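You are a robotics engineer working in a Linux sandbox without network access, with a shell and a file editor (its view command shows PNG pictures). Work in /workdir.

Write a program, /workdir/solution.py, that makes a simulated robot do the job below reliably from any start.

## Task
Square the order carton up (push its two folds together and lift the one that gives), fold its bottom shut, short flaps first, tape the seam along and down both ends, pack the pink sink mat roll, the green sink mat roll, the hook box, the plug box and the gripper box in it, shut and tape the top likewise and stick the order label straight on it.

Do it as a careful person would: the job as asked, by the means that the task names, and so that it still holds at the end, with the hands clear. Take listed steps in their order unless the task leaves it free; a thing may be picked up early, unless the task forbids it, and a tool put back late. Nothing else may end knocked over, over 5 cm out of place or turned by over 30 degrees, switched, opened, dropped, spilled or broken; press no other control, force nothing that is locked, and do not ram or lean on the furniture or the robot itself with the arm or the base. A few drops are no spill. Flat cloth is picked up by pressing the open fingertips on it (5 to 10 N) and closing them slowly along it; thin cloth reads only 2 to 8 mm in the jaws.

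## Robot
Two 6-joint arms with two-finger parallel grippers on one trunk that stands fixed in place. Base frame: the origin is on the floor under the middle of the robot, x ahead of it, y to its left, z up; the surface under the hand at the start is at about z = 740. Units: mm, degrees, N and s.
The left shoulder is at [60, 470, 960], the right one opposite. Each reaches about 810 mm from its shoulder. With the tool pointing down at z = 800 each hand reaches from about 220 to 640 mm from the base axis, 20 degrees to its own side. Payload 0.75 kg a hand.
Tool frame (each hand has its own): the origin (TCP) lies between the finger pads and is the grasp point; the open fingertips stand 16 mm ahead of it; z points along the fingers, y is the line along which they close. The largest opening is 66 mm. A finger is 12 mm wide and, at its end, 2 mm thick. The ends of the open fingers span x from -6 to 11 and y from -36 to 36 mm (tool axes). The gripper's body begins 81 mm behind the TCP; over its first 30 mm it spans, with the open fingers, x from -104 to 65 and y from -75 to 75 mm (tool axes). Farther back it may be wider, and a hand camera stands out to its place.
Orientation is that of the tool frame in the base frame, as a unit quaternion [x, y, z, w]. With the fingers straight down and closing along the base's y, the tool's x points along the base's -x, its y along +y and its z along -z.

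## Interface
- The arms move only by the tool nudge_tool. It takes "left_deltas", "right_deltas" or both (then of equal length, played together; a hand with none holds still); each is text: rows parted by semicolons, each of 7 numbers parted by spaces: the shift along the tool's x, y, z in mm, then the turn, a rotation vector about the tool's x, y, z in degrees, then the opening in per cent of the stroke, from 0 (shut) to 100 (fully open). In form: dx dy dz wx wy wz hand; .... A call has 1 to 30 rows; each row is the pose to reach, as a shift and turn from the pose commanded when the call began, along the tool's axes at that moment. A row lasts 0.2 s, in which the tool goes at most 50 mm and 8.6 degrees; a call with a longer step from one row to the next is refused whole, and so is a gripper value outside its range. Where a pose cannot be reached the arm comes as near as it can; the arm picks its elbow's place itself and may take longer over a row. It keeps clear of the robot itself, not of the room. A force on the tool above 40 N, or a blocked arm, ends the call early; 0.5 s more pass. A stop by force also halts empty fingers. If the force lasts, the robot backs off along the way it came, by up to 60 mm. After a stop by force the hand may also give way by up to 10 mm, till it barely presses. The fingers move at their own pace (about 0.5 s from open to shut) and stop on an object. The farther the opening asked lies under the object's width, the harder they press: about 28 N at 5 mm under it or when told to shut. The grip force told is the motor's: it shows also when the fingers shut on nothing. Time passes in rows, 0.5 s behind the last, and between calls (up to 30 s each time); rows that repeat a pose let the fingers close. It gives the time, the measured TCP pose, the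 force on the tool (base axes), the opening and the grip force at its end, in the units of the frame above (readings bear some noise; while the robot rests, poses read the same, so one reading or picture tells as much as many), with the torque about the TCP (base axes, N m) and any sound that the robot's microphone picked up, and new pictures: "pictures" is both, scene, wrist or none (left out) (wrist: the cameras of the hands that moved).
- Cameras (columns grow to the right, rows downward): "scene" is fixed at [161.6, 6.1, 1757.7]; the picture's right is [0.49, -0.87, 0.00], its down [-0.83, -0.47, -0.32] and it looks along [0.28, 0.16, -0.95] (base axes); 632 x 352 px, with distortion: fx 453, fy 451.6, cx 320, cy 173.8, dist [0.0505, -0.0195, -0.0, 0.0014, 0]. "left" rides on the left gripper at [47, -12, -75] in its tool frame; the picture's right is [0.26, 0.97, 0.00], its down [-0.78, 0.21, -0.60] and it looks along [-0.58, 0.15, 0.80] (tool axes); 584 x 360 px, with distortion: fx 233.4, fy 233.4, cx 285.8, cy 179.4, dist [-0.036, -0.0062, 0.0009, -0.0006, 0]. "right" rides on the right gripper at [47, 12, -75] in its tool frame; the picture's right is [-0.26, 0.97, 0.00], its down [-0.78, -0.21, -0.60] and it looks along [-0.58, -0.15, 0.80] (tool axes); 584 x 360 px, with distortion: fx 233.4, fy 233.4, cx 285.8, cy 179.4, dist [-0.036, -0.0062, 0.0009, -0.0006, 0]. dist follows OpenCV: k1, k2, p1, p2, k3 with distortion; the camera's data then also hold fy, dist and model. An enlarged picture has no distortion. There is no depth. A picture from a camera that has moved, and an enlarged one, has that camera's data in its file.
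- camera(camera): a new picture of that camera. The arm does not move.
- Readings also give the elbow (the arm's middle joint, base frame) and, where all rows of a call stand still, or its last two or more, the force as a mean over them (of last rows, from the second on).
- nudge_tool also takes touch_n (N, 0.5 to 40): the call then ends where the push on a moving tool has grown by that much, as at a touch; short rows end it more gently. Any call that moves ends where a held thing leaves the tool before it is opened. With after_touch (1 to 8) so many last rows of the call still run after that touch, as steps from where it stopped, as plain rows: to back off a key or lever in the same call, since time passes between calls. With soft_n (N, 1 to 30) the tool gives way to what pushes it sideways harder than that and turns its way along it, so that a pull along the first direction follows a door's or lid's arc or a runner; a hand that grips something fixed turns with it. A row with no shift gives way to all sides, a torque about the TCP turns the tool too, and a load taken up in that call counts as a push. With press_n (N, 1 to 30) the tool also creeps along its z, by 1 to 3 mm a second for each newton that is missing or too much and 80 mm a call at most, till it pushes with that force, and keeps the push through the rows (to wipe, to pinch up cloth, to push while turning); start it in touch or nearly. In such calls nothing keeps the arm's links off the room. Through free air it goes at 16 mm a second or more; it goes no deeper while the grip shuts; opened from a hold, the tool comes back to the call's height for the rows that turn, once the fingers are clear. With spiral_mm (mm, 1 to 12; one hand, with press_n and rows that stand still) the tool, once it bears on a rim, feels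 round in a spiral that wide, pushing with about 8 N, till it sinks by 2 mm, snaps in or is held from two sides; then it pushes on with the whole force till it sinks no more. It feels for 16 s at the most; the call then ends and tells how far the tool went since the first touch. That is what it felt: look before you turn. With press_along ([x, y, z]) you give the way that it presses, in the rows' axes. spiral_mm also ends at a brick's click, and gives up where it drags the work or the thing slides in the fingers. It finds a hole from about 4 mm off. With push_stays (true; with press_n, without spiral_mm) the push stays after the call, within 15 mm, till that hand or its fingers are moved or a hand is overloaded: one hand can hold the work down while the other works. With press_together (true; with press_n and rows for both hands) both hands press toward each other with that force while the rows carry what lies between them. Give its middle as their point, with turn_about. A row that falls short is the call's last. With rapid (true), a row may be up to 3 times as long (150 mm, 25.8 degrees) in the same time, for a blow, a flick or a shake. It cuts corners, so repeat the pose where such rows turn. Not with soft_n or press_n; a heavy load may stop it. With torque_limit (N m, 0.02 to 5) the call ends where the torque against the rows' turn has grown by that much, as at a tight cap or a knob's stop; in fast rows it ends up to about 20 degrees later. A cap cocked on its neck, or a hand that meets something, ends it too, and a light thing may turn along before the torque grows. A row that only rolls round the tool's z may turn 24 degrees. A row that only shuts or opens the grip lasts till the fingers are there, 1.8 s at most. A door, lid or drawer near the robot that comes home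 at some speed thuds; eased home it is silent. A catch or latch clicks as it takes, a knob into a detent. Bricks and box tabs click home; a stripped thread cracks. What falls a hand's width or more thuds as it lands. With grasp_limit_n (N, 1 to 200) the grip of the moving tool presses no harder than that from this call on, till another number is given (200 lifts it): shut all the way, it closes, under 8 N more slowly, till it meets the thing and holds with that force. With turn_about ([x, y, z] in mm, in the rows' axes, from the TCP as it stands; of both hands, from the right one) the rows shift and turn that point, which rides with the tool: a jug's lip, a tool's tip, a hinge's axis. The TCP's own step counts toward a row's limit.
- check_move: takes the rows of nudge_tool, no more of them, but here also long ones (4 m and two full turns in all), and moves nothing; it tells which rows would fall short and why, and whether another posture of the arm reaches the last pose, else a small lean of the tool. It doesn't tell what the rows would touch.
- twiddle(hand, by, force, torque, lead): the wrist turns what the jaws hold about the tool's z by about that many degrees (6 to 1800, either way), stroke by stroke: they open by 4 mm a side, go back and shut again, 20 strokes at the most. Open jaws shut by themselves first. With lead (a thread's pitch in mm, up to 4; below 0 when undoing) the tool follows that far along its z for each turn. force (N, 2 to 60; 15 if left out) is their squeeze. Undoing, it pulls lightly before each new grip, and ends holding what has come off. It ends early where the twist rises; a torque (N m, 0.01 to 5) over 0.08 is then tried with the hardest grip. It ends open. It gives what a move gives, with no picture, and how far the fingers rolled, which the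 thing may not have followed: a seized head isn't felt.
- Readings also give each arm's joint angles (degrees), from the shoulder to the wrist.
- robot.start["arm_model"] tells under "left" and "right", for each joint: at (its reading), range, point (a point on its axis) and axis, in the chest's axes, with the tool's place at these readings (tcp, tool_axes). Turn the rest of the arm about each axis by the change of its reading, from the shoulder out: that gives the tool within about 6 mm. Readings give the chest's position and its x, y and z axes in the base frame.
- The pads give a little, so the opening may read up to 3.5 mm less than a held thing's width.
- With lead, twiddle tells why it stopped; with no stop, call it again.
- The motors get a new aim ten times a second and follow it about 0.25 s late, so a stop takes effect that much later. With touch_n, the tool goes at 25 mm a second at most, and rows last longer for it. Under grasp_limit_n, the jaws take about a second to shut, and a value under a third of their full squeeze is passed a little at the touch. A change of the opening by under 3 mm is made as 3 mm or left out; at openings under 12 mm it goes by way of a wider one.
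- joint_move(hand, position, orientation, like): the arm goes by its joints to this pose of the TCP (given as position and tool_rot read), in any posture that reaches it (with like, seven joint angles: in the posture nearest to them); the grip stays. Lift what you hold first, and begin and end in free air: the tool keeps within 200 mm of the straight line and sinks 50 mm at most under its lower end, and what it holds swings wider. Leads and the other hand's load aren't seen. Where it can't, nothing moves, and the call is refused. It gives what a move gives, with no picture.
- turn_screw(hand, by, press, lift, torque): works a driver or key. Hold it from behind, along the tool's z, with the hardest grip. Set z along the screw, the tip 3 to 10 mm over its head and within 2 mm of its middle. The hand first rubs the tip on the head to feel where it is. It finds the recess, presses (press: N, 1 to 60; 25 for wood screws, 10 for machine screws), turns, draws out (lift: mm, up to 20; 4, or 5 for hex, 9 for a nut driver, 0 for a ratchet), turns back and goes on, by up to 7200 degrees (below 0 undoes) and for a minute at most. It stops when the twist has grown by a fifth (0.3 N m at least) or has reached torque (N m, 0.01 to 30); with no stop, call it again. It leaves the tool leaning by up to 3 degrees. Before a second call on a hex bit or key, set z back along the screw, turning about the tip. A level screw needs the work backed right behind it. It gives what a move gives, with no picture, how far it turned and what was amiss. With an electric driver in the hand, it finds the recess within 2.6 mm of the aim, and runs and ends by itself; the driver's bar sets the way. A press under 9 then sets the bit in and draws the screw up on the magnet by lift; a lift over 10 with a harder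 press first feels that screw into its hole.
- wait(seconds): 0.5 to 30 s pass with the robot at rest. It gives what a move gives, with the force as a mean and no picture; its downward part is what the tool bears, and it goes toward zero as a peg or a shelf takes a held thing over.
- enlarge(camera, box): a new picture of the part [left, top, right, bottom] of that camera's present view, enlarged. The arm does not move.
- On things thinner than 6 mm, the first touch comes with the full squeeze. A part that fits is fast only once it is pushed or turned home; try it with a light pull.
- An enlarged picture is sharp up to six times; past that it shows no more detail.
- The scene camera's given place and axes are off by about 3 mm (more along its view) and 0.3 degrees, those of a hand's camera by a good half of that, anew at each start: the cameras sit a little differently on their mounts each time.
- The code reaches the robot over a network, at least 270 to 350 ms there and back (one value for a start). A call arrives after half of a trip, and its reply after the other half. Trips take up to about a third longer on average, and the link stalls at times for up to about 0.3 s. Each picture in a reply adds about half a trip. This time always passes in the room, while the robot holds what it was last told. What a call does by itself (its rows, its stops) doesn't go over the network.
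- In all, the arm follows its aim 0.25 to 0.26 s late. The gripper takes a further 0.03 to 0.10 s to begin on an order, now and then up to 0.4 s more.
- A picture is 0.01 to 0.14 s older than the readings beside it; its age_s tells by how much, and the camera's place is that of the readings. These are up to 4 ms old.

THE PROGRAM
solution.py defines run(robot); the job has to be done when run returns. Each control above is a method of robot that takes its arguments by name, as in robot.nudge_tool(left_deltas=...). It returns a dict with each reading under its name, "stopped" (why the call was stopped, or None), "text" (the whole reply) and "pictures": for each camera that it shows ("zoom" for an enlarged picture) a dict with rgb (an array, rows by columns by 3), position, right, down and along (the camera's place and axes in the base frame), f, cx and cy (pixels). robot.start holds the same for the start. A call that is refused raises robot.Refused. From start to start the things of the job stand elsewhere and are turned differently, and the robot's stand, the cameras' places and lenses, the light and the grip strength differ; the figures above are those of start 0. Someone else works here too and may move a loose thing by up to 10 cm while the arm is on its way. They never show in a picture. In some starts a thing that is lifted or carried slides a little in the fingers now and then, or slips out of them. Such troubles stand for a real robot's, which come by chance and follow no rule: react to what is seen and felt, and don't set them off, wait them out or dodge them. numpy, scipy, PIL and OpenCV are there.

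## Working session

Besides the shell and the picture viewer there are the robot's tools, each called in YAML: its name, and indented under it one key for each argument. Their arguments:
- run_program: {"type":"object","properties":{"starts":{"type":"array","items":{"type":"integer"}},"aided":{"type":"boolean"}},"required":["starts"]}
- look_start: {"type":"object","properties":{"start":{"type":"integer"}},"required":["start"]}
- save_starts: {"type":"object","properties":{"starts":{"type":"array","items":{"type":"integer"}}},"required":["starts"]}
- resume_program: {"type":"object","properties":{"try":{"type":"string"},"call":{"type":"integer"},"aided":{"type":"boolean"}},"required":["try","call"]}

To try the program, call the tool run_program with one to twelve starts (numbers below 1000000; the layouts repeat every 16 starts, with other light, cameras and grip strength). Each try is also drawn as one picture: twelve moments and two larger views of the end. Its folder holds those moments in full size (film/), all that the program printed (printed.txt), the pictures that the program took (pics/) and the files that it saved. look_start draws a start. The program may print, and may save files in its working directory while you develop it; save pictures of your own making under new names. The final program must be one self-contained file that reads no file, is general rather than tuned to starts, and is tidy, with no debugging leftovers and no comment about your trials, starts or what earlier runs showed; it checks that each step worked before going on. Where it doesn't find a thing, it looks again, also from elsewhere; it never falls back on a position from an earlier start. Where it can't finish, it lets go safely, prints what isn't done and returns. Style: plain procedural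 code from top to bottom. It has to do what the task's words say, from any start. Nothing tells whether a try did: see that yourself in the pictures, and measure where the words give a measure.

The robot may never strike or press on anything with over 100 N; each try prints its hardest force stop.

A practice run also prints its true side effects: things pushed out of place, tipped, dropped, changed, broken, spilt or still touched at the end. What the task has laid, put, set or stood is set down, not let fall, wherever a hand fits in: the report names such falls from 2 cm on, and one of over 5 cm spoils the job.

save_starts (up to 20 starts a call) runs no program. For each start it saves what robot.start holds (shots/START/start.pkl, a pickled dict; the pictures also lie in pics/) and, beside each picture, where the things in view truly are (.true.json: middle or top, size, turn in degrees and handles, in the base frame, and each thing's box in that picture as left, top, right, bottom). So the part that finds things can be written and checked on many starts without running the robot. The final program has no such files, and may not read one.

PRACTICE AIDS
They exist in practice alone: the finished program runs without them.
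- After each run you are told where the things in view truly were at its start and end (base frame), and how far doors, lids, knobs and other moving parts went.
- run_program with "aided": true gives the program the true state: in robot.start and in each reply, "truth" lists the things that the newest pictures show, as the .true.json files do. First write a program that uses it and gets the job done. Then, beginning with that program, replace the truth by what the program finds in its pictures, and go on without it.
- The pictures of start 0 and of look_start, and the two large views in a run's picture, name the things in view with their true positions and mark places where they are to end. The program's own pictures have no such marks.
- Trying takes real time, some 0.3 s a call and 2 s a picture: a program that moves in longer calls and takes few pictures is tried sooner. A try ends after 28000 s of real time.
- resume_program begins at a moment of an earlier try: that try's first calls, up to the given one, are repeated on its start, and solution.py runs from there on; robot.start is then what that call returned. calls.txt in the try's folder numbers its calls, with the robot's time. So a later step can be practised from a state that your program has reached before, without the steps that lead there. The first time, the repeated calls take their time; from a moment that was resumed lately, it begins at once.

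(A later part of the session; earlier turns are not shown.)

```bash
cd /workdir; cat dev/carton.py dev/calib.py dev/things.py dev/open_up.py
```

```text
# ---------------------------------------------------------------- the carton

TABLE = 740
LENGTH, WIDTH, FLAP, BOARD = 240, 170, 86, 3.6
LONG_HINGE, SHORT_HINGE = 50.5, 46.5  # from the middle of the walls
FLAT = 2  # the angle between the walls of the flat carton


def carton_solids(centre, axes, shear, ahead, behind):
    """The carton's panels. The axes run along the long walls, across them and through the tube.

    ahead and behind give the flaps' angles at the tube's two ends (0: in line with the wall,
    90: shut), in the order: short walls at -e and +e, long walls at +t and -t.
    """
    e, t, a = axes.T
    s = cos(shear) * e + sin(shear) * t
    out = []
    for k, (middle, along, length, hinge) in enumerate((
            (-LENGTH / 2 * e, -s, WIDTH, SHORT_HINGE), (LENGTH / 2 * e, s, WIDTH, SHORT_HINGE),
            (WIDTH / 2 * s, -e, LENGTH, LONG_HINGE), (-WIDTH / 2 * s, e, LENGTH, LONG_HINGE))):
        outward = np.cross(along, a)
        middle = centre + middle + BOARD / 2 * outward
        out.append(solid(middle, frame(a, along), length + 1, BOARD, 2 * hinge))
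        for end, angle in ((a, ahead[k]), (-a, behind[k])):
            d = cos(angle) * end - sin(angle) * outward
            out.append(solid(middle + hinge * end + FLAP / 2 * d, frame(d, along), length - 6, BOARD, FLAP))
    return out


def lying(x, y, yaw, shear):
    """The carton on a long wall, its bottom flaps towards the robot."""
    centre = A(x, y, TABLE + BOARD + WIDTH / 2 * sin(shear))
    return carton_solids(centre, turn(Z, yaw) @ frame(-X, -Y), shear, [0] * 4, [0] * 4)


def standing(x, y, yaw, shear, *flaps):
    """The carton with an open end up: on its other end's flaps or, once that is shut, on that."""
    lower = 90 if S['upright'] else 0
    return carton_solids(A(x, y, hinge_height() - SHORT_HINGE), turn(Z, yaw), shear, flaps, [lower] * 4)


def hinge_height():
    return TABLE + (BOARD / 2 if S['upright'] else FLAP) + LONG_HINGE + SHORT_HINGE


def measure(model, guess, spread, hands=()):
    """Fit a model of the carton to new pictures; the hands' cameras help where the scene camera is not enough."""
    cams = [view('scene', A(*guess[:2], 830), 250)] + [view(h) for h in hands]
    for attempt in range(2):
        x, found = fit(lambda x: (model(*x), cams), guess, spread, CARDBOARD, spans=(40, 30, 20, 10, 5, 3))
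        LOOK(model, guess, spread, cams, x, found)
        if found[:, 0].sum() > max(25, 0.5 * found[:, 1].sum()):
            S['carton'], S['panels'] = x, model(*x)
            return x
        cams = [view('scene', A(*x[:2], 830), 300)] + [view(h) for h in HANDS]
    raise Trouble('the carton is not as expected')


def place():
    """The middle between the standing carton's short hinges, and the directions of its long and short walls."""
    x, y, yaw, shear = S['carton'][:4]
    return A(x, y, hinge_height()), turn(Z, yaw) @ X, turn(Z, yaw + shear) @ X


def look(flaps, hands=()):
    measure(standing, np.r_[S['carton'][:4], flaps], (15, 15, 5, 0.3 if S['upright'] else 6) + (10,) * 4, hands)
    return place()


def spot():
    """Where the carton stands to be shut: x, y and yaw."""
    return A(410, -10, -2) if S['upright'] else A(398, -10, 0)


# ---------------------------------------------------------------- calibration

DOWN = frame(-Z, -X)
PARK = {'left': (A(250, 450, 1120), DOWN, 100), 'right': (A(250, -500, 1120), DOWN, 100)}
WORK = A(430, 20, 780)

# Postures of the left arm from which its camera sees the flat carton; the right arm mirrors them.
VIEWS = A([[10, 22, 112, -100, 58, -103], [-35, 47, 53, -38, 60, -100], [-78, 36, 66, 30, 68, -57],
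           [-42, 19, 96, 0, 65, 8], [-65, 3, 122, 70, 44, 74], [-9, 48, 50, -23, 101, 121]])


def park(*hands):
    move(step=45, deg=8, **{h: [up(at(h), max(0, 1000 - at(h)[0][2]))] for h in hands})
    move(step=45, deg=8, **{h: swing(h, PARK[h]) for h in hands})


def survey():
    shots = [picture('scene', WORK, 230)]
    for h in HANDS:
        for q in VIEWS * A(SIDE[h], 1, 1, SIDE[h], 1, SIDE[h]):
            go(h, *swing(h, tool_at(h, q)), step=45, deg=8, hold=2)
            shots.append(picture(h))
        park(h)
    return shots + [picture('scene', WORK, 230)]


def calibrate():
    """Find the errors of the joints' readings and of the cameras' mounts from views of the flat carton."""
    def errors(x):
        return {'scene': x[3:9], 'left': x[9:21], 'right': x[21:]}

    def model(x):
        return lying(*x[:3], FLAT), [righted(cam, errors(x)) for cam in shots]

    spread = np.r_[15, 15, 4, 4, 4, 6, [0.3] * 3, 2 * ([1] * 3 + [2.5] * 3 + [2] * 3 + [0.17] * 3)]
    park(*HANDS)
    for _ in range(3):
        shots = survey()
        for centre, _, _, yaw in blobs(shots[0], CARDBOARD, TABLE + 10)[:1]:
            guess = np.r_[centre[:2], wrap(yaw + 90, 180), np.zeros(30)]
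            x, found = fit(model, guess, spread, CARDBOARD, spans=(45, 35, 25, 15, 8, 4, 3, 3))
            T('calib', f1(x), i0(100 * found[:, 0] / (found[:, 1] + 1e-9)))
            if (found[:, 0] >= 0.5 * found[:, 1]).all():
                S['errors'], S['carton'], S['gains'] = errors(x), np.r_[x[:3], FLAT], {}
                S['aim'], S['trim'] = {h: pose(h) for h in HANDS}, {h: np.zeros(6) for h in HANDS}
                for name in S['errors']:
                    board = np.vstack([cam['rgb'][CARDBOARD(cam['rgb'])] for cam in shots if cam['name'] == name])
                    S['gains'][name] = A(157, 120, 80) / np.median(board, 0)
                return
    raise Trouble('the flat carton was not found')


# ---------------------------------------------------------------- the goods, the tape gun and the label

WHITE = tinted(0, 180, 0, 0.3, bright=0.7)
GUN_HUB, GUN_HANDLE = A(-105.5, 60, 27), A(-233, 33, 0)  # from the roller, as the gun lies

# For each thing: a colour, and the size and middle height of what shows in it (of the gun, its hub).
THINGS = {
    'pink sink mat roll': (tinted(-11, 12, 0.2, 0.6), A(200, 37.5, 37.5), 20),
    'green sink mat roll': (tinted(122, 25, 0.18), A(200, 37.5, 37.5), 20),
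    'hook box': (tinted(172, 20, 0.1), A(80, 45, 35), 17.5),
    'plug box': (tinted(45, 8, 0.4), A(50, 50, 35), 17.5),
    'gripper box': (WHITE, A(70, 40, 1), 29.5),
    'tape gun': (tinted(3, 11, 0.4), A(71, 71, 1), 56),
    'label': (WHITE, A(114, 76, 1), 74.5),
}


def drum(centre, axes, diameter, length):
    """A cylinder along the third axis, as a prism of six blocks."""
    return [solid(centre, axes @ turn(Z, a), diameter * 0.99, diameter * 0.265, length) for a in range(0, 180, 30)]


def shape(name, x, y, yaw):
    _, size, height = THINGS[name]
    centre, axes = A(x, y, TABLE + height), turn(Z, yaw)
    if name == 'tape gun':
        return drum(centre, axes, *size[1:]) + [solid(centre + axes @ (GUN_HANDLE - GUN_HUB), axes, 128, 22, 28)]
    if 'roll' in name:
        return drum(centre, axes @ frame(X, Z), size[1], size[0])
    return [solid(centre, axes, *size)]


def candidates(name, cam):
    """Where this picture has patches of the thing's colour and about its size, the likeliest first."""
    tint, size, height = THINGS[name]
    out = []
    for centre, long, short, yaw in blobs(cam, tint, TABLE + height):
        extra = A(long, short) - size[:2]
        if (extra > -0.6 * size[:2]).all() and (extra < 12 + 1.2 * size[2]).all() and centre[0] > 200:
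            out.append((norm(extra - 0.25 * size[2]), A(*centre[:2], yaw)))
    return [place for _, place in sorted(out, key=lambda c: c[0])[:3]]


def recognise(name, cam, guess, turns=(0,)):
    """The thing's place (x, y, yaw), if its outline fits the picture near the guess."""
    cam = {**cam, 'hiding': cam['hiding'] + S['panels']}
    fits = [fit(lambda x: (shape(name, *x), [cam]), guess + A(0, 0, more), (15, 15, 15), THINGS[name][0],
                spans=(25, 15, 8, 4, 3), spacing=6) for more in turns]
    place, ((found, shown),) = max(fits, key=lambda f: f[1][0, 0])
    T('recognise', name, cam['name'], f1(place), found, shown)
    return place if found > max(20, 0.65 * shown) else None


def search(name, cam):
    turns = range(0, 360, 20) if name == 'tape gun' else range(0, 180, 30) if 'box' in name else (0,)
    for guess in candidates(name, cam):
        close = view('scene', A(*guess[:2], TABLE + 30), 200 if name == 'tape gun' else 120) if cam['name'] == 'scene' else cam
        place = recognise(name, close, guess, turns)
        if place is not None:
            return place
    return None


def find(name, hand):
    """Look for a thing with the scene camera and, failing that, with a hand's camera from several places."""
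    place, side = search(name, view('scene')), SIDE[hand]
    for x, y, heading in ((420, 300, -80), (290, 300, 0), (440, 200, 60), (500, 330, 0), (350, 330, -110)):
        if place is None:
            go(hand, up(at(hand), max(0, 990 - at(hand)[0][2])))
            go(hand, *swing(hand, (A(x, side * y, 990), turn(Z, side * heading) @ DOWN)), hold=2)
            place = search(name, view(hand))
    require(place is not None, f'the {name} was not found')
    return place


def hover(name, hand, over, camera=None):
    """Bring the hand down to over(place, rise), looking at the thing on the way; begin anew if it has moved."""
    place = find(name, hand)
    for _ in range(5):
        for rise in (120, 45):
            go(hand, *swing(hand, over(place, rise)), step=40, fix=1)
            seen = recognise(name, view(camera, A(*place[:2], TABLE + 50), 120) if camera else view(hand), place)
            T('note', 'hover', rise, WHERE(name))
            if seen is None or norm(seen - place) > 12:
                break
            place = seen
        else:
            return place
        go(hand, over(place, 120))
        place = search(name, view(camera or hand))
        if place is None:
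            park(hand)
            place = find(name, hand)
    raise Trouble(f'the {name} could not be made out from close by')


# ---------------------------------------------------------------- opening the carton

class Flap:
    """Tool poses at a flap. n points from its hinge into the carton; the wrist tilts along the hinge towards t."""

    def __init__(self, hinge, n, t, along, tilt, camera=1):
        self.hinge, self.n, self.t, self.tilt, self.camera = hinge + along * t, n, t, tilt, camera

    def way(self, angle):
        return sin(angle) * self.n + cos(angle) * Z

    def axes(self, angle, tilt=None):
        tilt, d = self.tilt if tilt is None else tilt, self.way(angle)
        return frame(-cos(tilt) * d - sin(tilt) * self.t, self.camera * (cos(tilt) * self.t - sin(tilt) * d))

    def pinch(self, angle, opening=0, r=62, lean=None):
        return self.hinge + r * self.way(angle), self.axes(angle if lean is None else lean), opening

    def push(self, angle, lean, opening, r, tilt=None, off=2):
        """The outer fingertip on the flap's outside."""
        point = self.hinge + r * self.way(angle) + off * self.way(angle - 90)
        return tip(point + 0.33 * opening * self.way(lean + 90), self.axes(lean, tilt), opening)


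def lay_out():
    """Slide the flat carton to where both folds are free for the fingers."""
    cam, sides = view('scene'), {1: [300], -1: [-240]}
    for name in list(THINGS)[:5]:
        for place in candidates(name, cam)[:1]:
            solids = shape(name, *place)
            for x, y, _ in placed(solids, *edge_points(solids, 10)[:2]):
                if abs(x - 445) < 140:
                    sides[np.sign(place[1])].append(y)
    goal = A(445, (min(sides[1]) + max(sides[-1])) / 2, 0)
    T('lay out', f1(goal), i0([min(sides[1]), max(sides[-1])]))

    def fingers(place, z):
        return {h: [tip(A(*place[:2], z) + turn(Z, place[2]) @ (SIDE[h] * 125 * Y), turn(X, -10 * SIDE[h]) @ DOWN, 0)] for h in HANDS}

    for _ in range(3):
        place = measure(lying, S['carton'], (30, 30, 8, 0.1))[:3]
        if (abs(place - goal) < (15, 8, 3)).all():
            return
        move(step=45, **{h: swing(h, w[0]) for h, w in fingers(place, TABLE + 120).items()})
        move(**fingers(place, TABLE + 30))
        for h in HANDS:
            bear(h, 5 * Z)
        move(step=8, give=0, **fingers(place, TABLE + 10))
        for way in (goal, goal):
            move(step=8, give=12, free=Z, **fingers(way, TABLE + 10))
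            T('slide')
        for h in HANDS:
            bear(h)
        move(**{h: [(pose(h)[0] + 40 * Z, at(h)[1])] for h in HANDS}, give=0)
        S['carton'][:3] = goal
        park(*HANDS)


def corner(hand):
    """The edge of the fingertips on the camera's side."""
    p, R = pose(hand)
    return p + R @ A(9, 0, 16)


def at_fold(hand, y, z, lean):
    """The open fingers along a fold of the lying carton, their inner edge at y from its first middle."""
    M = turn(Z, S['carton'][2])
    R = M @ turn(X, -SIDE[hand] * lean) @ frame(-Z, -SIDE[hand] * Y)
    return tip(A(*S['carton'][:2], TABLE + z) + y * M[:, 1] - 9 * R[:, 0], R, 100)


def squeeze(angle, newtons, rise, give=0, shift=0):
    """Hold the two folds where they are when the walls meet at this angle; gives their distance."""
    fold = (LENGTH + WIDTH) / 2 - shift
    high = np.interp(angle, (50, 95), (0, 28))
    left = at_fold('left', fold + BOARD * sin(angle) - high / np.tan(np.radians(max(angle, 90))), 4 + high,
                   np.interp(angle, (45, 95), (12, 36)))
    right = at_fold('right', fold - LENGTH - WIDTH * cos(angle) - 2 * sin(angle), rise + WIDTH * (sin(angle) - sin(FLAT)),
                    np.interp(angle, (40, 100, 125), (20, 5, 15)))
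    way = unit(left[0] - right[0])
    bear('left', newtons * way + 2 * Z * (angle < 50))
    bear('right', -newtons * way)
    move(step=6, hold=1, give=give, left=[left], right=[right])
    return norm(corner('left') - corner('right'))


def start_fold(rise):
    """Push the flat carton's folds together and lift the right one; tells whether the walls part."""
    def both(out, z, lean):
        return {h: [at_fold(h, SIDE[h] * ((LENGTH + WIDTH) / 2 + out[k]), z, lean[k])] for k, h in enumerate(HANDS)}

    move(step=45, **{h: swing(h, w[0]) for h, w in both((-20, -20), 130, (-10, -10)).items()})
    move(**both((-20, -20), 24, (-15, -15)), fix=1)
    move(step=6, **both((24, 36), 24, (-15, -15)))
    move(step=10, **both((7, 7), 24, (12, 20)), fix=1)
    for h in HANDS:
        bear(h, 3 * Z)
    move(step=8, hold=1, give=0, **both((7, 7), 2, (12, 20)))
    floor = {h: corner(h)[2] - TABLE for h in HANDS}
    T('floor', f1(list(floor.values())), pic=True)
    if max(floor.values()) < 9:
        bear('right')
        go('right', at_fold('right', -(LENGTH + WIDTH) / 2 - 3, floor['right'] + rise, 20), step=5, fix=2)
        for newtons in (5, 12):
            span = squeeze(FLAT, newtons, floor['right'] + rise)
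            T('touch', round(span, 1), round(corner('right')[2] - TABLE - floor['right'], 1))
        for angle, newtons in ((9, 13), (10, 17), (22, 15)):
            closer = span - squeeze(angle, newtons, floor['right'] + rise)
            T('lift', angle, round(closer, 1))
            if closer > 20:
                break
        if 4 < closer < 20:
            return True
        squeeze(FLAT, 6, floor['right'] + rise + 3)
    for h in HANDS:
        bear(h)
    move(give=0, **{h: [(pose(h)[0] + A(0, 8 * SIDE[h], 4), at(h)[1]), (pose(h)[0] + 60 * Z, at(h)[1])] for h in HANDS})
    park(*HANDS)
    return False


def square_up():
    """Open the carton and bend it past square, so that it stays open."""
    for rise in (3.5, 5, 2, 4, 3):
        lay_out()
        if start_fold(rise):
            break
    else:
        raise Trouble('the carton did not open')
    ck('p')
    for angle in (32, 44, 56, 68, 80, 90, 100):
        shift = min(WIDTH * (1 - cos(angle)), S['carton'][1] + 93)
        span = squeeze(angle, np.interp(angle, (30, 60), (13, 8)), 6, give=10, shift=shift)
        if span < 280:
            break
        T('open', angle, round(span), round(np.sqrt(LENGTH ** 2 + WIDTH ** 2 + 2 * LENGTH * WIDTH * cos(angle))), pic=angle in (56, 80, 100))
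    fold = (LENGTH + WIDTH) / 2 - shift

    def on_wall(angle, off=0):
        return at_fold('right', fold - LENGTH - WIDTH * cos(angle) - 3 - off, WIDTH * sin(angle), np.interp(angle, (100, 125), (5, 15)))

    bear('left')
    bear('right', A(0, -3, 9))
    move(step=8, give=0, left=[at_fold('left', fold + 30, 32, 36), at_fold('left', fold + 85, 75, 36)], right=[on_wall(106), on_wall(112)])
    T('alone', pic=True)
    go('left', at_fold('left', fold + 175, 150, 36))
    for angle in (120, 128, 135):
        go('right', on_wall(angle), step=8, give=8)
        T('bend', angle, pic=angle == 135)
    bear('right')
    go('right', *[on_wall(angle, 3) for angle in range(128, 70, -8)], step=6, give=0)
    T('eased', pic=True)
    go('right', up(on_wall(80, 30), 70))
    park(*HANDS)
    x, y, yaw, _ = S['carton']
    measure(lying, A(*(A(x, y, 0) + turn(Z, yaw) @ Y * (fold - LENGTH / 2))[:2], yaw, 90), (15, 30, 5, 20))


def holds_board(hand):
    return 0.8 < width(hand) < 9


def stand_up():
    """Take the open carton by a bottom flap, tip it bottom up and turn its seam towards the robot."""
    x, y, yaw, shear = S['carton']
    hinge = -WIDTH / 2 * A(cos(shear), sin(shear), 0) + A(0, -BOARD / 2, LONG_HINGE)
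    p, R, _ = Flap(hinge, Y, -X, 30, 35).pinch(0)

    def held(centre, M, opening=0):
        return centre + M @ p, M @ R, opening

    def tipped(t, clear):
        M = turn(Z, yaw * (1 - t)) @ turn(Y, 90 * t - 90) @ turn(Z, 90)
        centre = A(x, y, 0) + (spot() - A(x, y, 0)) * min(1, 2 * t)
        return held(centre + (TABLE + clear + abs(M[2]) @ A(0, WIDTH / 2 * sin(shear) + BOARD, FLAP + LONG_HINGE)) * Z, M)

    def turned(t, clear):
        M = turn(Z, 90 - 90 * t) @ turn(X, clear / 4)
        return held(spot() + (TABLE + clear + FLAP + LONG_HINGE) * Z, M)

    first = (*tipped(0, 0)[:2], 70)
    go('right', *swing('right', up(back(first, 52), 150)), step=45)
    go('right', back(first, 52), fix=1)
    go('right', first, step=12, fix=1)
    grip('right', 0)
    T('flap', pic=True)
    require(holds_board('right'), 'the bottom flap was missed')
    go('right', *[tipped(t, 14) for t in np.linspace(0, 1, 7)], step=15, deg=5, give=0)
    T('tipped', pic=True)
    go('right', *[turned(t, 22) for t in np.linspace(0, 1, 7)], step=15, deg=4, give=0)
    T('turned', pic=True)
    go('right', turned(1, 1), step=6, hold=1, give=0)
    grip('right', 100)
    go('right', back(at('right'), 70), step=15, give=0)
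    park('right')
    S['carton'] = A(*spot()[:2], 0, shear)
    look([0] * 4)
```

```bash
cd /workdir; cat dev/close.py dev/tape.py dev/aid.py dev/main.py dev/full.py
```

```text
# ---------------------------------------------------------------- shutting an end

def together(flaps, way, **how):
    return move(**{h: way(f) for h, f in flaps.items()}, **how)


def fold(flaps, peak, rest, pinched=45):
    """Turn pinched flaps part of the way, push them on with one finger, and let them spring back."""
    def pushed(f, angle, off=2):
        return f.push(angle, np.interp(angle, (25, 60, 90), (25, 10, 0)), 100, 66, np.interp(angle, (25, 90), (1, 0.6)) * f.tilt, off)

    together(flaps, lambda f: [f.pinch(a) for a in np.linspace(15, pinched, 4)], step=10, deg=5, give=0)
    T('p45')
    together(flaps, lambda f: [f.pinch(pinched, 100)], hold=2, give=0)
    for angles in np.array_split(np.r_[25:peak:10, peak], 4):
        together(flaps, lambda f: [pushed(f, a) for a in angles], step=10, deg=5, give=15)
        T('fold', angles[-1], pic=angles[-1] == peak)
    together(flaps, lambda f: [*[pushed(f, a, 10) for a in range(peak - 20, rest - 11, -10)], up(pushed(f, rest - 10, 10), 30)], step=15)


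def take_long_flaps(where):
    """Pinch both long flaps and set the carton square on a spot by them."""
    def long_flaps(C, e, t):
        return {h: Flap(C + SIDE[h] * (WIDTH + BOARD) / 2 * t + 4 * Z, SIDE[h] * np.cross(Z, e), -e, 0, 10) for h in HANDS}

    C, e, t = place()
    both, angle = long_flaps(C, e, t), -S['carton'][6:].mean()
    move(step=45, **{h: swing(h, up(f.pinch(angle, 100, lean=15), 110)) for h, f in both.items()})
    together(both, lambda f: [up(f.pinch(angle, 100, lean=15), 60)], fix=1)
    together(both, lambda f: [f.pinch(angle, 100, lean=15)], step=15)
    together(both, lambda f: [f.pinch(max(12, angle))], hold=3, give=0)
    T('pinch', pic=True)
    require(all(map(holds_board, HANDS)), 'the long flaps were missed')
    S['carton'] = A(*where, 90)
    both = long_flaps(*place())
    together(both, lambda f: [f.pinch(max(15, angle))], step=8, hold=1, give=6)
    T('square')
    return both


def flare(where):
    """Bend the long flaps outwards a little, so that a hand fits between them."""
    both = take_long_flaps(where)
    together(both, lambda f: [f.pinch(a) for a in (25, 35, 46, 35, 20)], step=10, deg=5, give=0)
    together(both, lambda f: [f.pinch(20, 50)], hold=2, give=0)
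    together(both, lambda f: [back(f.pinch(20, 50), 70)], step=15, give=0)
    park(*HANDS)
    look((0, 0, -18, -18))


def spread():
    """Bend the long flaps out of the short flaps' way."""
    fold(take_long_flaps(spot()), 105, 50)
    park(*HANDS)
    look((0, 0, -50, -50))


def shut_short():
    """Crease both short flaps inwards; the hand that is not folding steadies the carton."""
    C, e, t = place()
    n = np.cross(t, Z)
    near, far = Flap(C - 122 * e, n, t, 10, 22), Flap(C + 122 * e, -n, -t, 18, 38)
    start = {'left': near.pinch(0, 80), 'right': far.pinch(0, 80, lean=12)}
    flaps(0, 0, -50, -50)
    move(step=45, **{h: swing(h, up(back(start[h], 60), 40)) for h in HANDS})
    move(**{h: [back(start[h], 60)] for h in HANDS}, fix=1)
    move(step=15, **{h: [start[h]] for h in HANDS})
    move(left=[at('left', 0)], right=[far.pinch(12)], hold=3, give=0)
    T('pinch', pic=True)
    require(all(map(holds_board, HANDS)), 'the short flaps were missed')
    flaps(None, 12, -50, -50)
    fold({'left': near}, 122, 70)
    flaps(70, None, -50, -50)
    R = frame(0.5 * n - 0.15 * t - 0.87 * Z, -n)
    go('left', tip(C - 160 * e + 70 * Z, R, 100), tip(C - 140 * e - 15 * Z, R, 100), step=20)
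    go('left', tip(C - 124 * e - 15 * Z, R, 100), step=8, give=0)
    fold({'right': far}, 122, 70, 36 if S['upright'] else 45)
    flaps(66, 66, -50, -50)


def hold_short():
    """Hold both short flaps down with the left hand's open fingers between their edges."""
    def between_flaps(x, z):
        return tip(C + x * e + 57 * t + z * Z, turn(e, -5) @ frame(-Z, -t), 100)

    def aside(x, y, z, lean):
        return tip(C + x * e + y * t + z * Z, frame(sin(lean) * t - cos(lean) * Z, -t), 0)

    C, e, t = look((66, 66, -50, -50))
    far = Flap(C + 122 * e, -e, -t, 18, 27)
    go('right', far.push(60, 0, 0, 45, off=22))
    go('right', *[far.push(a, 0, 0, 45) for a in (65, 80, 95, 105)], step=10, give=8)
    T('hold')
    flaps(66, 105, -50, -50)
    go('left', up(back(at('left'), 30), 70), between_flaps(-60, 70), between_flaps(-24, 45))
    go('left', between_flaps(-24, 10), between_flaps(-22, -18), step=10, give=5)
    T('near')
    go('left', between_flaps(0, -20), step=6, give=5)
    T('wedge', pic=True)
    flaps(105, 105, -50, -50)
    go('right', aside(85, -55, 20, 25), aside(75, -110, 85, 35), aside(45, -185, 85, 60), step=20)
    T('free')


def shut_long():
    """Fold the long flaps over the short ones, and leave the left hand pressing both down at the seam."""
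    C, e, t = look((100, 100, -50, -50))
    right = Flap(C - (WIDTH + BOARD) / 2 * t + 4 * Z, t, -e, 102, 54, -1)
    first = right.pinch(-50, 100, 60, lean=-32)
    above = (first[0] + 60 * right.way(-45), *first[1:])
    go('right', up(above, 20), above)
    go('right', first, step=12)
    go('right', right.pinch(-42, 0, 60, lean=-32), right.pinch(-32, 0, 60), step=7, hold=2, give=0)
    T('pinch', pic=True)
    require(holds_board('right'), 'the right long flap was missed')
    flaps(105, 105, -50, None)
    for angles in ((-20, -10, 0), (12, 24, 36), (46, 55)):
        go('right', *[right.pinch(a, 0, 60) for a in angles], step=10, deg=5, give=10)
        T('right', angles[-1])
    flaps(90, 90, -50, 55)
    left = Flap(C + (WIDTH + BOARD) / 2 * t + 4 * Z, -t, -e, -20, 28)
    first = left.pinch(-50, 100, 64, lean=-40)
    go('left', up(at('left'), 45), shifted(at('left'), A(0, 30, 90, 0, 0, 0)), step=15)
    go('left', (first[0] + 60 * left.way(-45), *first[1:]))
    go('left', first, step=12)
    T('left -50', pic=True)
    flaps(90, 90, None, 55)
    for angles in ((-50, -40, -30, -20), (-10, 0, 10), (22, 34, 45)):
        go('left', *[left.push(a, -30, 100, 62) for a in angles], step=10, deg=5, give=15)
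        T('left', angles[-1])
    flaps(90, 90, 65, 65)
    move(left=[left.push(53, -20, 100, 60), left.push(61, -7, 100, 58)], right=[right.pinch(a, 0, 60) for a in (58, 59)],
         step=8, deg=5, give=20)
    T('65', pic=True)
    grip('right', 25)
    go('right', (at('right')[0] - 38 * e + 8 * Z, at('right')[1]), step=12, give=0)
    go('right', shifted(at('right'), A(0, -150, 70, 0, 0, 0)))
    flaps(90, 90, 90, 90)
    for _ in range(3):
        go('left', tip(C + 15 * e + 6 * Z, frame(sin(30) * e - cos(30) * Z, -e), 100), step=6, give=45)
        T('down')
    look([90] * 4)


# ---------------------------------------------------------------- taping

# The gun's axes: from the handle to the roller, from the roller to the blade, and up as it lies.
FLIP = np.diag([-1.0, 1, -1])
GUN_GRIP = A(-188, 33, -4)
ROLLER = -FLIP @ GUN_GRIP
TAPE = tinted(29, 11, 0.42)


def gun_in_hand(seat):
    """The gun's roller and axes in the tool frame, when it has slid and swivelled in the fingers by this much."""
    swivel = turn(Y, seat[3])
    return seat[:3] + swivel @ ROLLER, swivel @ FLIP


def gun_pose(roller, axes, *opening):
    offset, held = gun_in_hand(S['seat'])
    R = axes @ held.T
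    return (A(roller) - R @ offset, R, *opening)


def roller():
    p, R = pose('right')
    return p + R @ gun_in_hand(S['seat'])[0]


def tape_solids(seat, p, R):
    """The tape on the roller, on its way there and on its roll."""
    offset, held = gun_in_hand(seat)
    centre, axes = p + R @ offset, R @ held
    return (drum(centre, axes, 25, 48) + drum(centre + axes @ (GUN_HUB * A(1, 1, 0)), axes, 108, 48)
            + [solid(centre + axes @ A(-44, 0, 0), axes @ turn(Z, -12), 88, 8, 48)])


def see_gun():
    """Measure how the gun sits in the fingers."""
    p, R = pose('right')
    cams = [view('scene', roller() + 50 * Z, 110), view('left')]
    seat, found = fit(lambda x: (tape_solids(x, p, R), cams), S['seat'], (4, 2, 2, 5), TAPE, spans=(40, 25, 15, 8, 4), spacing=5)
    T('note', 'seat', f1(seat), i0(found), GUN(cams))
    require(found[:, 0].sum() > max(20, 0.3 * found[:, 1].sum()), 'the tape gun does not sit in the fingers')
    S['seat'] = seat


def gun_rolled(place, angle, *opening):
    """The gun rolled up from its place by this angle, with its nose on the table."""
    flat = turn(Z, place[2])
    roller = A(*place[:2], 0) - flat @ GUN_HUB - angle / 2 * X
    roller[2] = TABLE + 12 * sin(angle) + 29 * cos(angle)
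    return gun_pose(roller, turn(turn(Z, place[2] + 25) @ X, angle) @ flat, *opening)


def gun_upright(lean, e=X, twist=0):
    t = np.cross(Z, e)
    return turn(e, -twist) @ turn(t, -lean) @ np.column_stack([-Z, e, -t])


def roll_gun(place, angles):
    for angle in angles:
        S['loads']['right']['gun'] = -4.5 * Z * min(1, 0.6 + angle / 150) * (angle > 0), A(-68, 12, -4) * min(1, angle / 62)
        go('right', gun_rolled(place, angle), step=10, deg=4, give=0)


def take_gun():
    """Roll the gun up about its nose, since it would swivel in the fingers if lifted flat."""
    S['seat'] = np.zeros(4)
    place = hover('tape gun', 'right', lambda place, rise: up(gun_rolled(place, 0, 90), rise + 10))
    S['gun home'] = place
    go('right', gun_rolled(place, 0), step=10, fix=1)
    grip('right', 0)
    T('gun')
    require(17 < width('right') < 28, 'the tape gun was missed')
    roll_gun(place, (8, 20, 35, 50, 62))
    go('right', shifted(gun_rolled(place, 80), A(0, 0, 80, 0, 0, 0)), gun_pose((540, -300, 900), gun_upright(0)), step=20, deg=5)
    T('gun up')


def put_gun_back():
    place = S['gun home']
    go('right', gun_pose((540, -300, 900), gun_upright(0)), shifted(gun_rolled(place, 80), A(0, 0, 80, 0, 0, 0)), step=20, deg=5)
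    go('right', up(gun_rolled(place, 62), 20), step=20, deg=5, fix=1)
    roll_gun(place, (62, 50, 35, 20, 8, 0))
    T('gun down')
    grip('right', 90)
    go('right', up(at('right'), 110), step=15, give=0)
    park('right')


def tape():
    """Roll the tape up the far wall, along the seam and down the near wall, and tear it off."""
    def roll(x, z, lean, press=0, facing=Z, twist=0, skew=0, step=6):
        """Take the roller to a place at the seam, pressing it against the side that faces so."""
        goal = top + x * e + z * Z
        bear('right', press * facing, ROLLER)
        axes = gun_upright(lean, turn(Z, skew + twist / 14 * max(0, 4 - S['carton'][2])) @ e, twist)
        go('right', gun_pose(goal + off, axes), step=step, deg=4, give=0)
        error = goal - roller()
        depth = error @ facing
        off[:] = limited(off + error, 20)
        if press:
            off[:] += (np.clip(-depth, -8, 8) - off @ facing) * facing
        T('roll', x, z, press, i0(-error @ np.column_stack([e, t, Z])), i0(off), TWIST(), hands='right')

    def rips():
        """How often tape was heard to come off the roll since last asked."""
        count = S['heard'].count('rip')
        S['heard'].clear()
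        return count

    C, e, t = place()
    top, off = C + 6 * Z, np.zeros(3)
    go('right', *[gun_pose(top + 152 * e - y * t + 30 * Z, gun_upright(16, e)) for y in (160, 0)], step=20, fix=1)
    see_gun()
    rips()
    for press in (4, 5, 6):
        askew = turn(Z, -6) @ e
        go('right', gun_pose(top + 156 * e, gun_upright(12, askew)), gun_pose(top + 150 * e - 52 * Z, gun_upright(2, askew)), step=12, fix=2)
        off[:] = 0
        roll(142, -52, 2, skew=-6)
        roll(136, -52, 2, press / 2, e, skew=-6)
        for z in (-52, -52, -42, -30, -18, -7):
            roll(136, z, 2, press, e, skew=-6)
        off[:] = 0
        if rips():
            break
        roll(150, -6, 8, skew=-6)
    else:
        raise Trouble('the tape did not stick on the far wall')
    for x, z, skew in ((140, 2, -6), (138, 16, -4), (128, 22, -2), (112, 20, 0)):
        roll(x, z, 5, skew=skew)
    for x in (110, 94, 76):
        roll(x, 14, 0, 7)
    snap(top)
    R = turn(e, -45) @ frame(-Z, -e)
    go('left', up(at('left'), 5), step=5, give=0)
    go('left', shifted(at('left'), A(-10, 10, 30, 0, 0, 0)), tip(top + 10 * e + 68 * t + 40 * Z, R, 0), step=15, fix=1)
    go('left', tip(top + 10 * e + 64 * t + 3 * Z, R), step=10, give=0)
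    bear('left', 10 * Z, 16 * Z)
    go('left', tip(top + 10 * e + 64 * t, R), step=10, give=0)
    T('hold')
    for x, lean in ((40, 0), (0, 5), (-40, 15), (-80, 30), (-105, 42), (-116, 48)):
        roll(x, 14, lean, 6, step=10)
    require(rips() >= 6, 'the tape did not stick on the seam')
    snap(top)
    off[2] = 0
    roll(-130, 14, 56, twist=4)
    roll(-144, 8, 62, twist=10)
    for press in (5, 7, 9):
        roll(-147, -4, 66, twist=14)
        roll(-146, -18, 66, twist=14)
        for z in (-18, -24, -30, -36):
            roll(-135, z, 66, press, -e, 14)
        off[:] = 0
        roll(-148, -30, 64, twist=14)
        if rips():
            break
    else:
        raise Trouble('the tape did not stick on the near wall')
    snap(top - 120 * e, 120)
    for x, z, lean in ((-170, 10, 45), (-170, 45, 30), (-180, 70, 20)):
        roll(x, z, lean, twist=14, step=10)
    bear('left')
    go('left', up(at('left'), 60), step=15, give=0)
    park('left')
    go('right', gun_pose(top - 170 * e - 150 * t + 80 * Z, gun_upright(10)), step=20, deg=5)


def taped_down(end):
    """How far down an end wall the left hand's camera sees tape."""
    def model(x):
        return standing(*S['carton']), [moved(cam, x, cam['position'])]

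    C, e, t = place()
    edge = C + 6 * Z + end * (LENGTH / 2 + BOARD) * e
    stand = edge + end * 60 * e + 110 * t + 40 * Z, frame(0.12 * (1 + end) * e - 0.75 * t - 0.65 * Z, end * e + 1.1 * Z), 100
    go('left', *swing('left', up(stand, 50)), stand, step=40, hold=1)
    cam = view('left')
    go('left', up(stand, 50))
    x, found = fit(model, np.zeros(6), (3, 3, 3, 1, 1, 1), CARDBOARD, spans=(20, 10, 5, 3), spacing=6)
    y, z = np.meshgrid(np.r_[-44:-31:3, -15:16:3, 32:45:3], np.arange(5, 100, 2))
    colours = sample(cam['rgb'], project(model(x)[1][0], edge + y[..., None] * t - z[..., None] * Z))
    redness = colours[..., 0] / (colours[..., 1] + 1)
    more = np.median(redness[:, 5:-5], 1) / np.median(np.hstack([redness[:, :5], redness[:, -5:]]), 1)
    WALL(model(x)[1][0], edge, t, more, found)
    return z[np.argmax(np.r_[more[2:-1] < 1.04, True]) + 2, 0]

import pickle,base64,zlib
_log=open('log.txt','w')
def print(*a): _log.write(' '.join(map(str,a)).replace(', ',',')+'\n'); _log.flush()
def f1(v): return np.round(A(v),1).tolist()
def i0(v): return np.round(v).astype(int).tolist()
class Proxy:
    def __init__(s,r): s.r=r; s.truth=r.start.get('truth',[]); s.fresh=False
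    def __getattr__(s,k):
        f=getattr(s.r,k)
        if k in('start','Refused'): return f
        def call(**a):
            o=f(**a); s.fresh=bool(o.get('truth'))
            if s.fresh: s.truth=o['truth']
            if k=='nudge_tool':
                x=[l for l in o['text'].split('\n') if l.strip() and not l.startswith(('left_','right_','time_s','chest','truth','done','ran all','right joints','left joints','stops so'))]
                if x: print('   >>',' | '.join(x)[:200])
            return o
        return call
def ck(name):
    wait(0.5)
    d={k:v for k,v in S.items() if k not in('robot','reply')}; d['time']=S['reply']['time_s']
    d['lens']={**d['lens'],'rgb':np.zeros(d['lens']['rgb'].shape,np.uint8)}
    pickle.dump(d,open(f'ck_{name}.pkl','wb'))
def resume(robot):
    S.update(pickle.loads(zlib.decompress(base64.b64decode(CK)))); S['robot']=Proxy(robot); S['reply']=robot.start; S.setdefault('heard',[])
def snap(P=(420,0,830),w=230): return picture('scene',A(P),w)
def hcam(h): return picture(h)
def hzoom(h,P,w):
    p0,R=pose(h); s=SIDE[h]
    c=project(dict(position=p0+R@A(47,-12*s,-75),right=R@unit([0.26*s,0.97,0]),down=R@unit([-.78,.21*s,-.6]),along=R@unit([-.58,.15*s,.8]),f=233.4,cx=285.8,cy=179.4),P)
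    try: return S['robot'].enlarge(camera=h,box=[int(max(0,c[0]-w)),int(max(0,c[1]-w*.6)),int(min(584,c[0]+w)),int(min(360,c[1]+w*.6))])['pictures']['zoom']
    except S['robot'].Refused as e: print(e)
def truth(): return {t['name'].replace('order carton ',''):t for t in S['robot'].truth}
def short(k): return {'left bottom flap':'LB','right bottom flap':'RB','front bottom flap':'FB','back bottom flap':'BB','left top flap':'LT','right top flap':'RT','front top flap':'FT','back top flap':'BT','left wall':'sh','right wall':'sh'}.get(k)
def told():
    Tt=truth()
    s=' '.join(f"{k}={v:.0f}" for k,v in sorted({short(k):t['now'] for k,t in Tt.items() if short(k) and 'now' in t}.items()) if abs(v)>2.5)
    if 'back wall' in Tt and 'sh=' not in s: s+=f" sh={180-Tt['back wall']['now']:.0f}"
    if 'inside' in Tt: s+=f" in{i0(Tt['inside']['top'])},{Tt['inside']['yaw']:.0f}"
    return s
def T(tag,*more,pic=False,hands=HANDS):
    if tag in('calib','recognise','lay out','note'): return print(tag,*more)
    if pic: snap()
    s=' '.join(map(str,(tag,*more)))+f" t={S['reply'].get('time_s'):.0f}"
    for h in ([hands] if isinstance(hands,str) else hands):
        s+=f" |{h[0]} p{i0(pose(h)[0])} m{i0(miss(h))} u{i0(S['push'][h][:3])} F{i0(force(h))} w{width(h):.0f}"
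    print(s,'|| '+told() if S['robot'].fresh else '')
_looks=[]
def LOOK(model,guess,spread,cams,x,found):
    print('  look',model.__name__,i0(guess),'->',f1(x[:4]),i0(x[4:]),i0(found),'||',told())
    _looks.append(dict(model=model.__name__,upright=S.get('upright'),guess=A(guess),spread=spread,x=x,truth=S['robot'].truth,cams=[{**c,'rgb':np.clip(c['rgb'],0,255).astype(np.uint8)} for c in cams]))
    pickle.dump(_looks,open('looks.pkl','wb'))
def flaps(*a): pass
def TWIST(): return 'tz%.2f/%.2f q4=%d'%(rotvec(reading('right')[1].T@S['told']['right'][1])[2]/5,A(S['reply']['right_wrist_torque'])@reading('right')[1][:,2],S['reply']['right_joint angles'][4])
def GUN(cams=None):
    if cams: pickle.dump((cams,pose('right'),truth()),open('gun.pkl','wb'))
    g=truth().get('red tape gun'); p,R=pose('right')
    if not g: return 'nogun'
    return f"handle{f1(R.T@(A(g['handles'][0])-p))} centre{f1(R.T@(A(g['centre'])-p))}"
def WHERE(name):
    return [i0(t['centre']) for t in S['robot'].truth if t['name'][-8:]==name[-8:]]
def LB(): return [(i0(x['centre']),round(x['yaw']+90,1),x.get('tilt'),i0(x['foot_top_z'])) for x in S['robot'].truth if x['name']=='order label']
_walls=[]
def WALL(cam,edge,t,more,found):
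    y,z=np.meshgrid(np.arange(-70,70,.7),np.arange(10,-110,-.7))
    im=sample(cam['rgb'],project(cam,edge+y[...,None]*t+z[...,None]*Z)); im=np.clip(im*(170/np.percentile(im,90)),0,255).astype(np.uint8)
    for k in range(0,110,20): cv2.line(im,(0,int((10+k)/.7)),(10,int((10+k)/.7)),(255,0,0))
    _walls.append(im); cv2.imwrite('walls.png',np.hstack(_walls)[...,::-1]); print('  wall',i0(found),i0(100*(more[::3]-1)))


# ---------------------------------------------------------------- the job

def seal():
    spread()
    ck('s1' if S['upright'] else 's0')
    shut_short()
    hold_short()
    shut_long()
    ck('c1' if S['upright'] else 'c0')
    take_gun()
    tape()
    put_gun_back()
    ck('t1' if S['upright'] else 't0')
    look([90] * 4)
    T('note', 'walls', taped_down(-1), taped_down(1))
    park('left')


def let_go():
    """Open the fingers and lift both hands clear."""
    for h in HANDS:
        S['loads'][h].clear()
        grip(h, 100, grasp_limit_n=200)
        park(h)


def job(first=0):
    steps = [('calibrate', calibrate), ('square the carton up', square_up), ('stand it up', stand_up), ('shut and tape the bottom', seal),
             ('turn it over', turn_over), ('pack the goods', pack), ('shut and tape the top', seal), ('stick the label on', stick_label)]
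    for k, (name, step) in enumerate(steps):
        if k < first:
            continue
        try:
            step()
            ck(str(k + 1))
        except Trouble as trouble:
            print(f'Stopped, as {trouble}. Not done: ' + '; '.join(name for name, _ in steps[k:]) + '.')
            snap((420, 0, 830), 330); hcam('left'); hcam('right')
            return
    print('ALL DONE')
def run(robot):
    begin(robot); S['robot']=Proxy(robot); S['upright']=False
    job()
```

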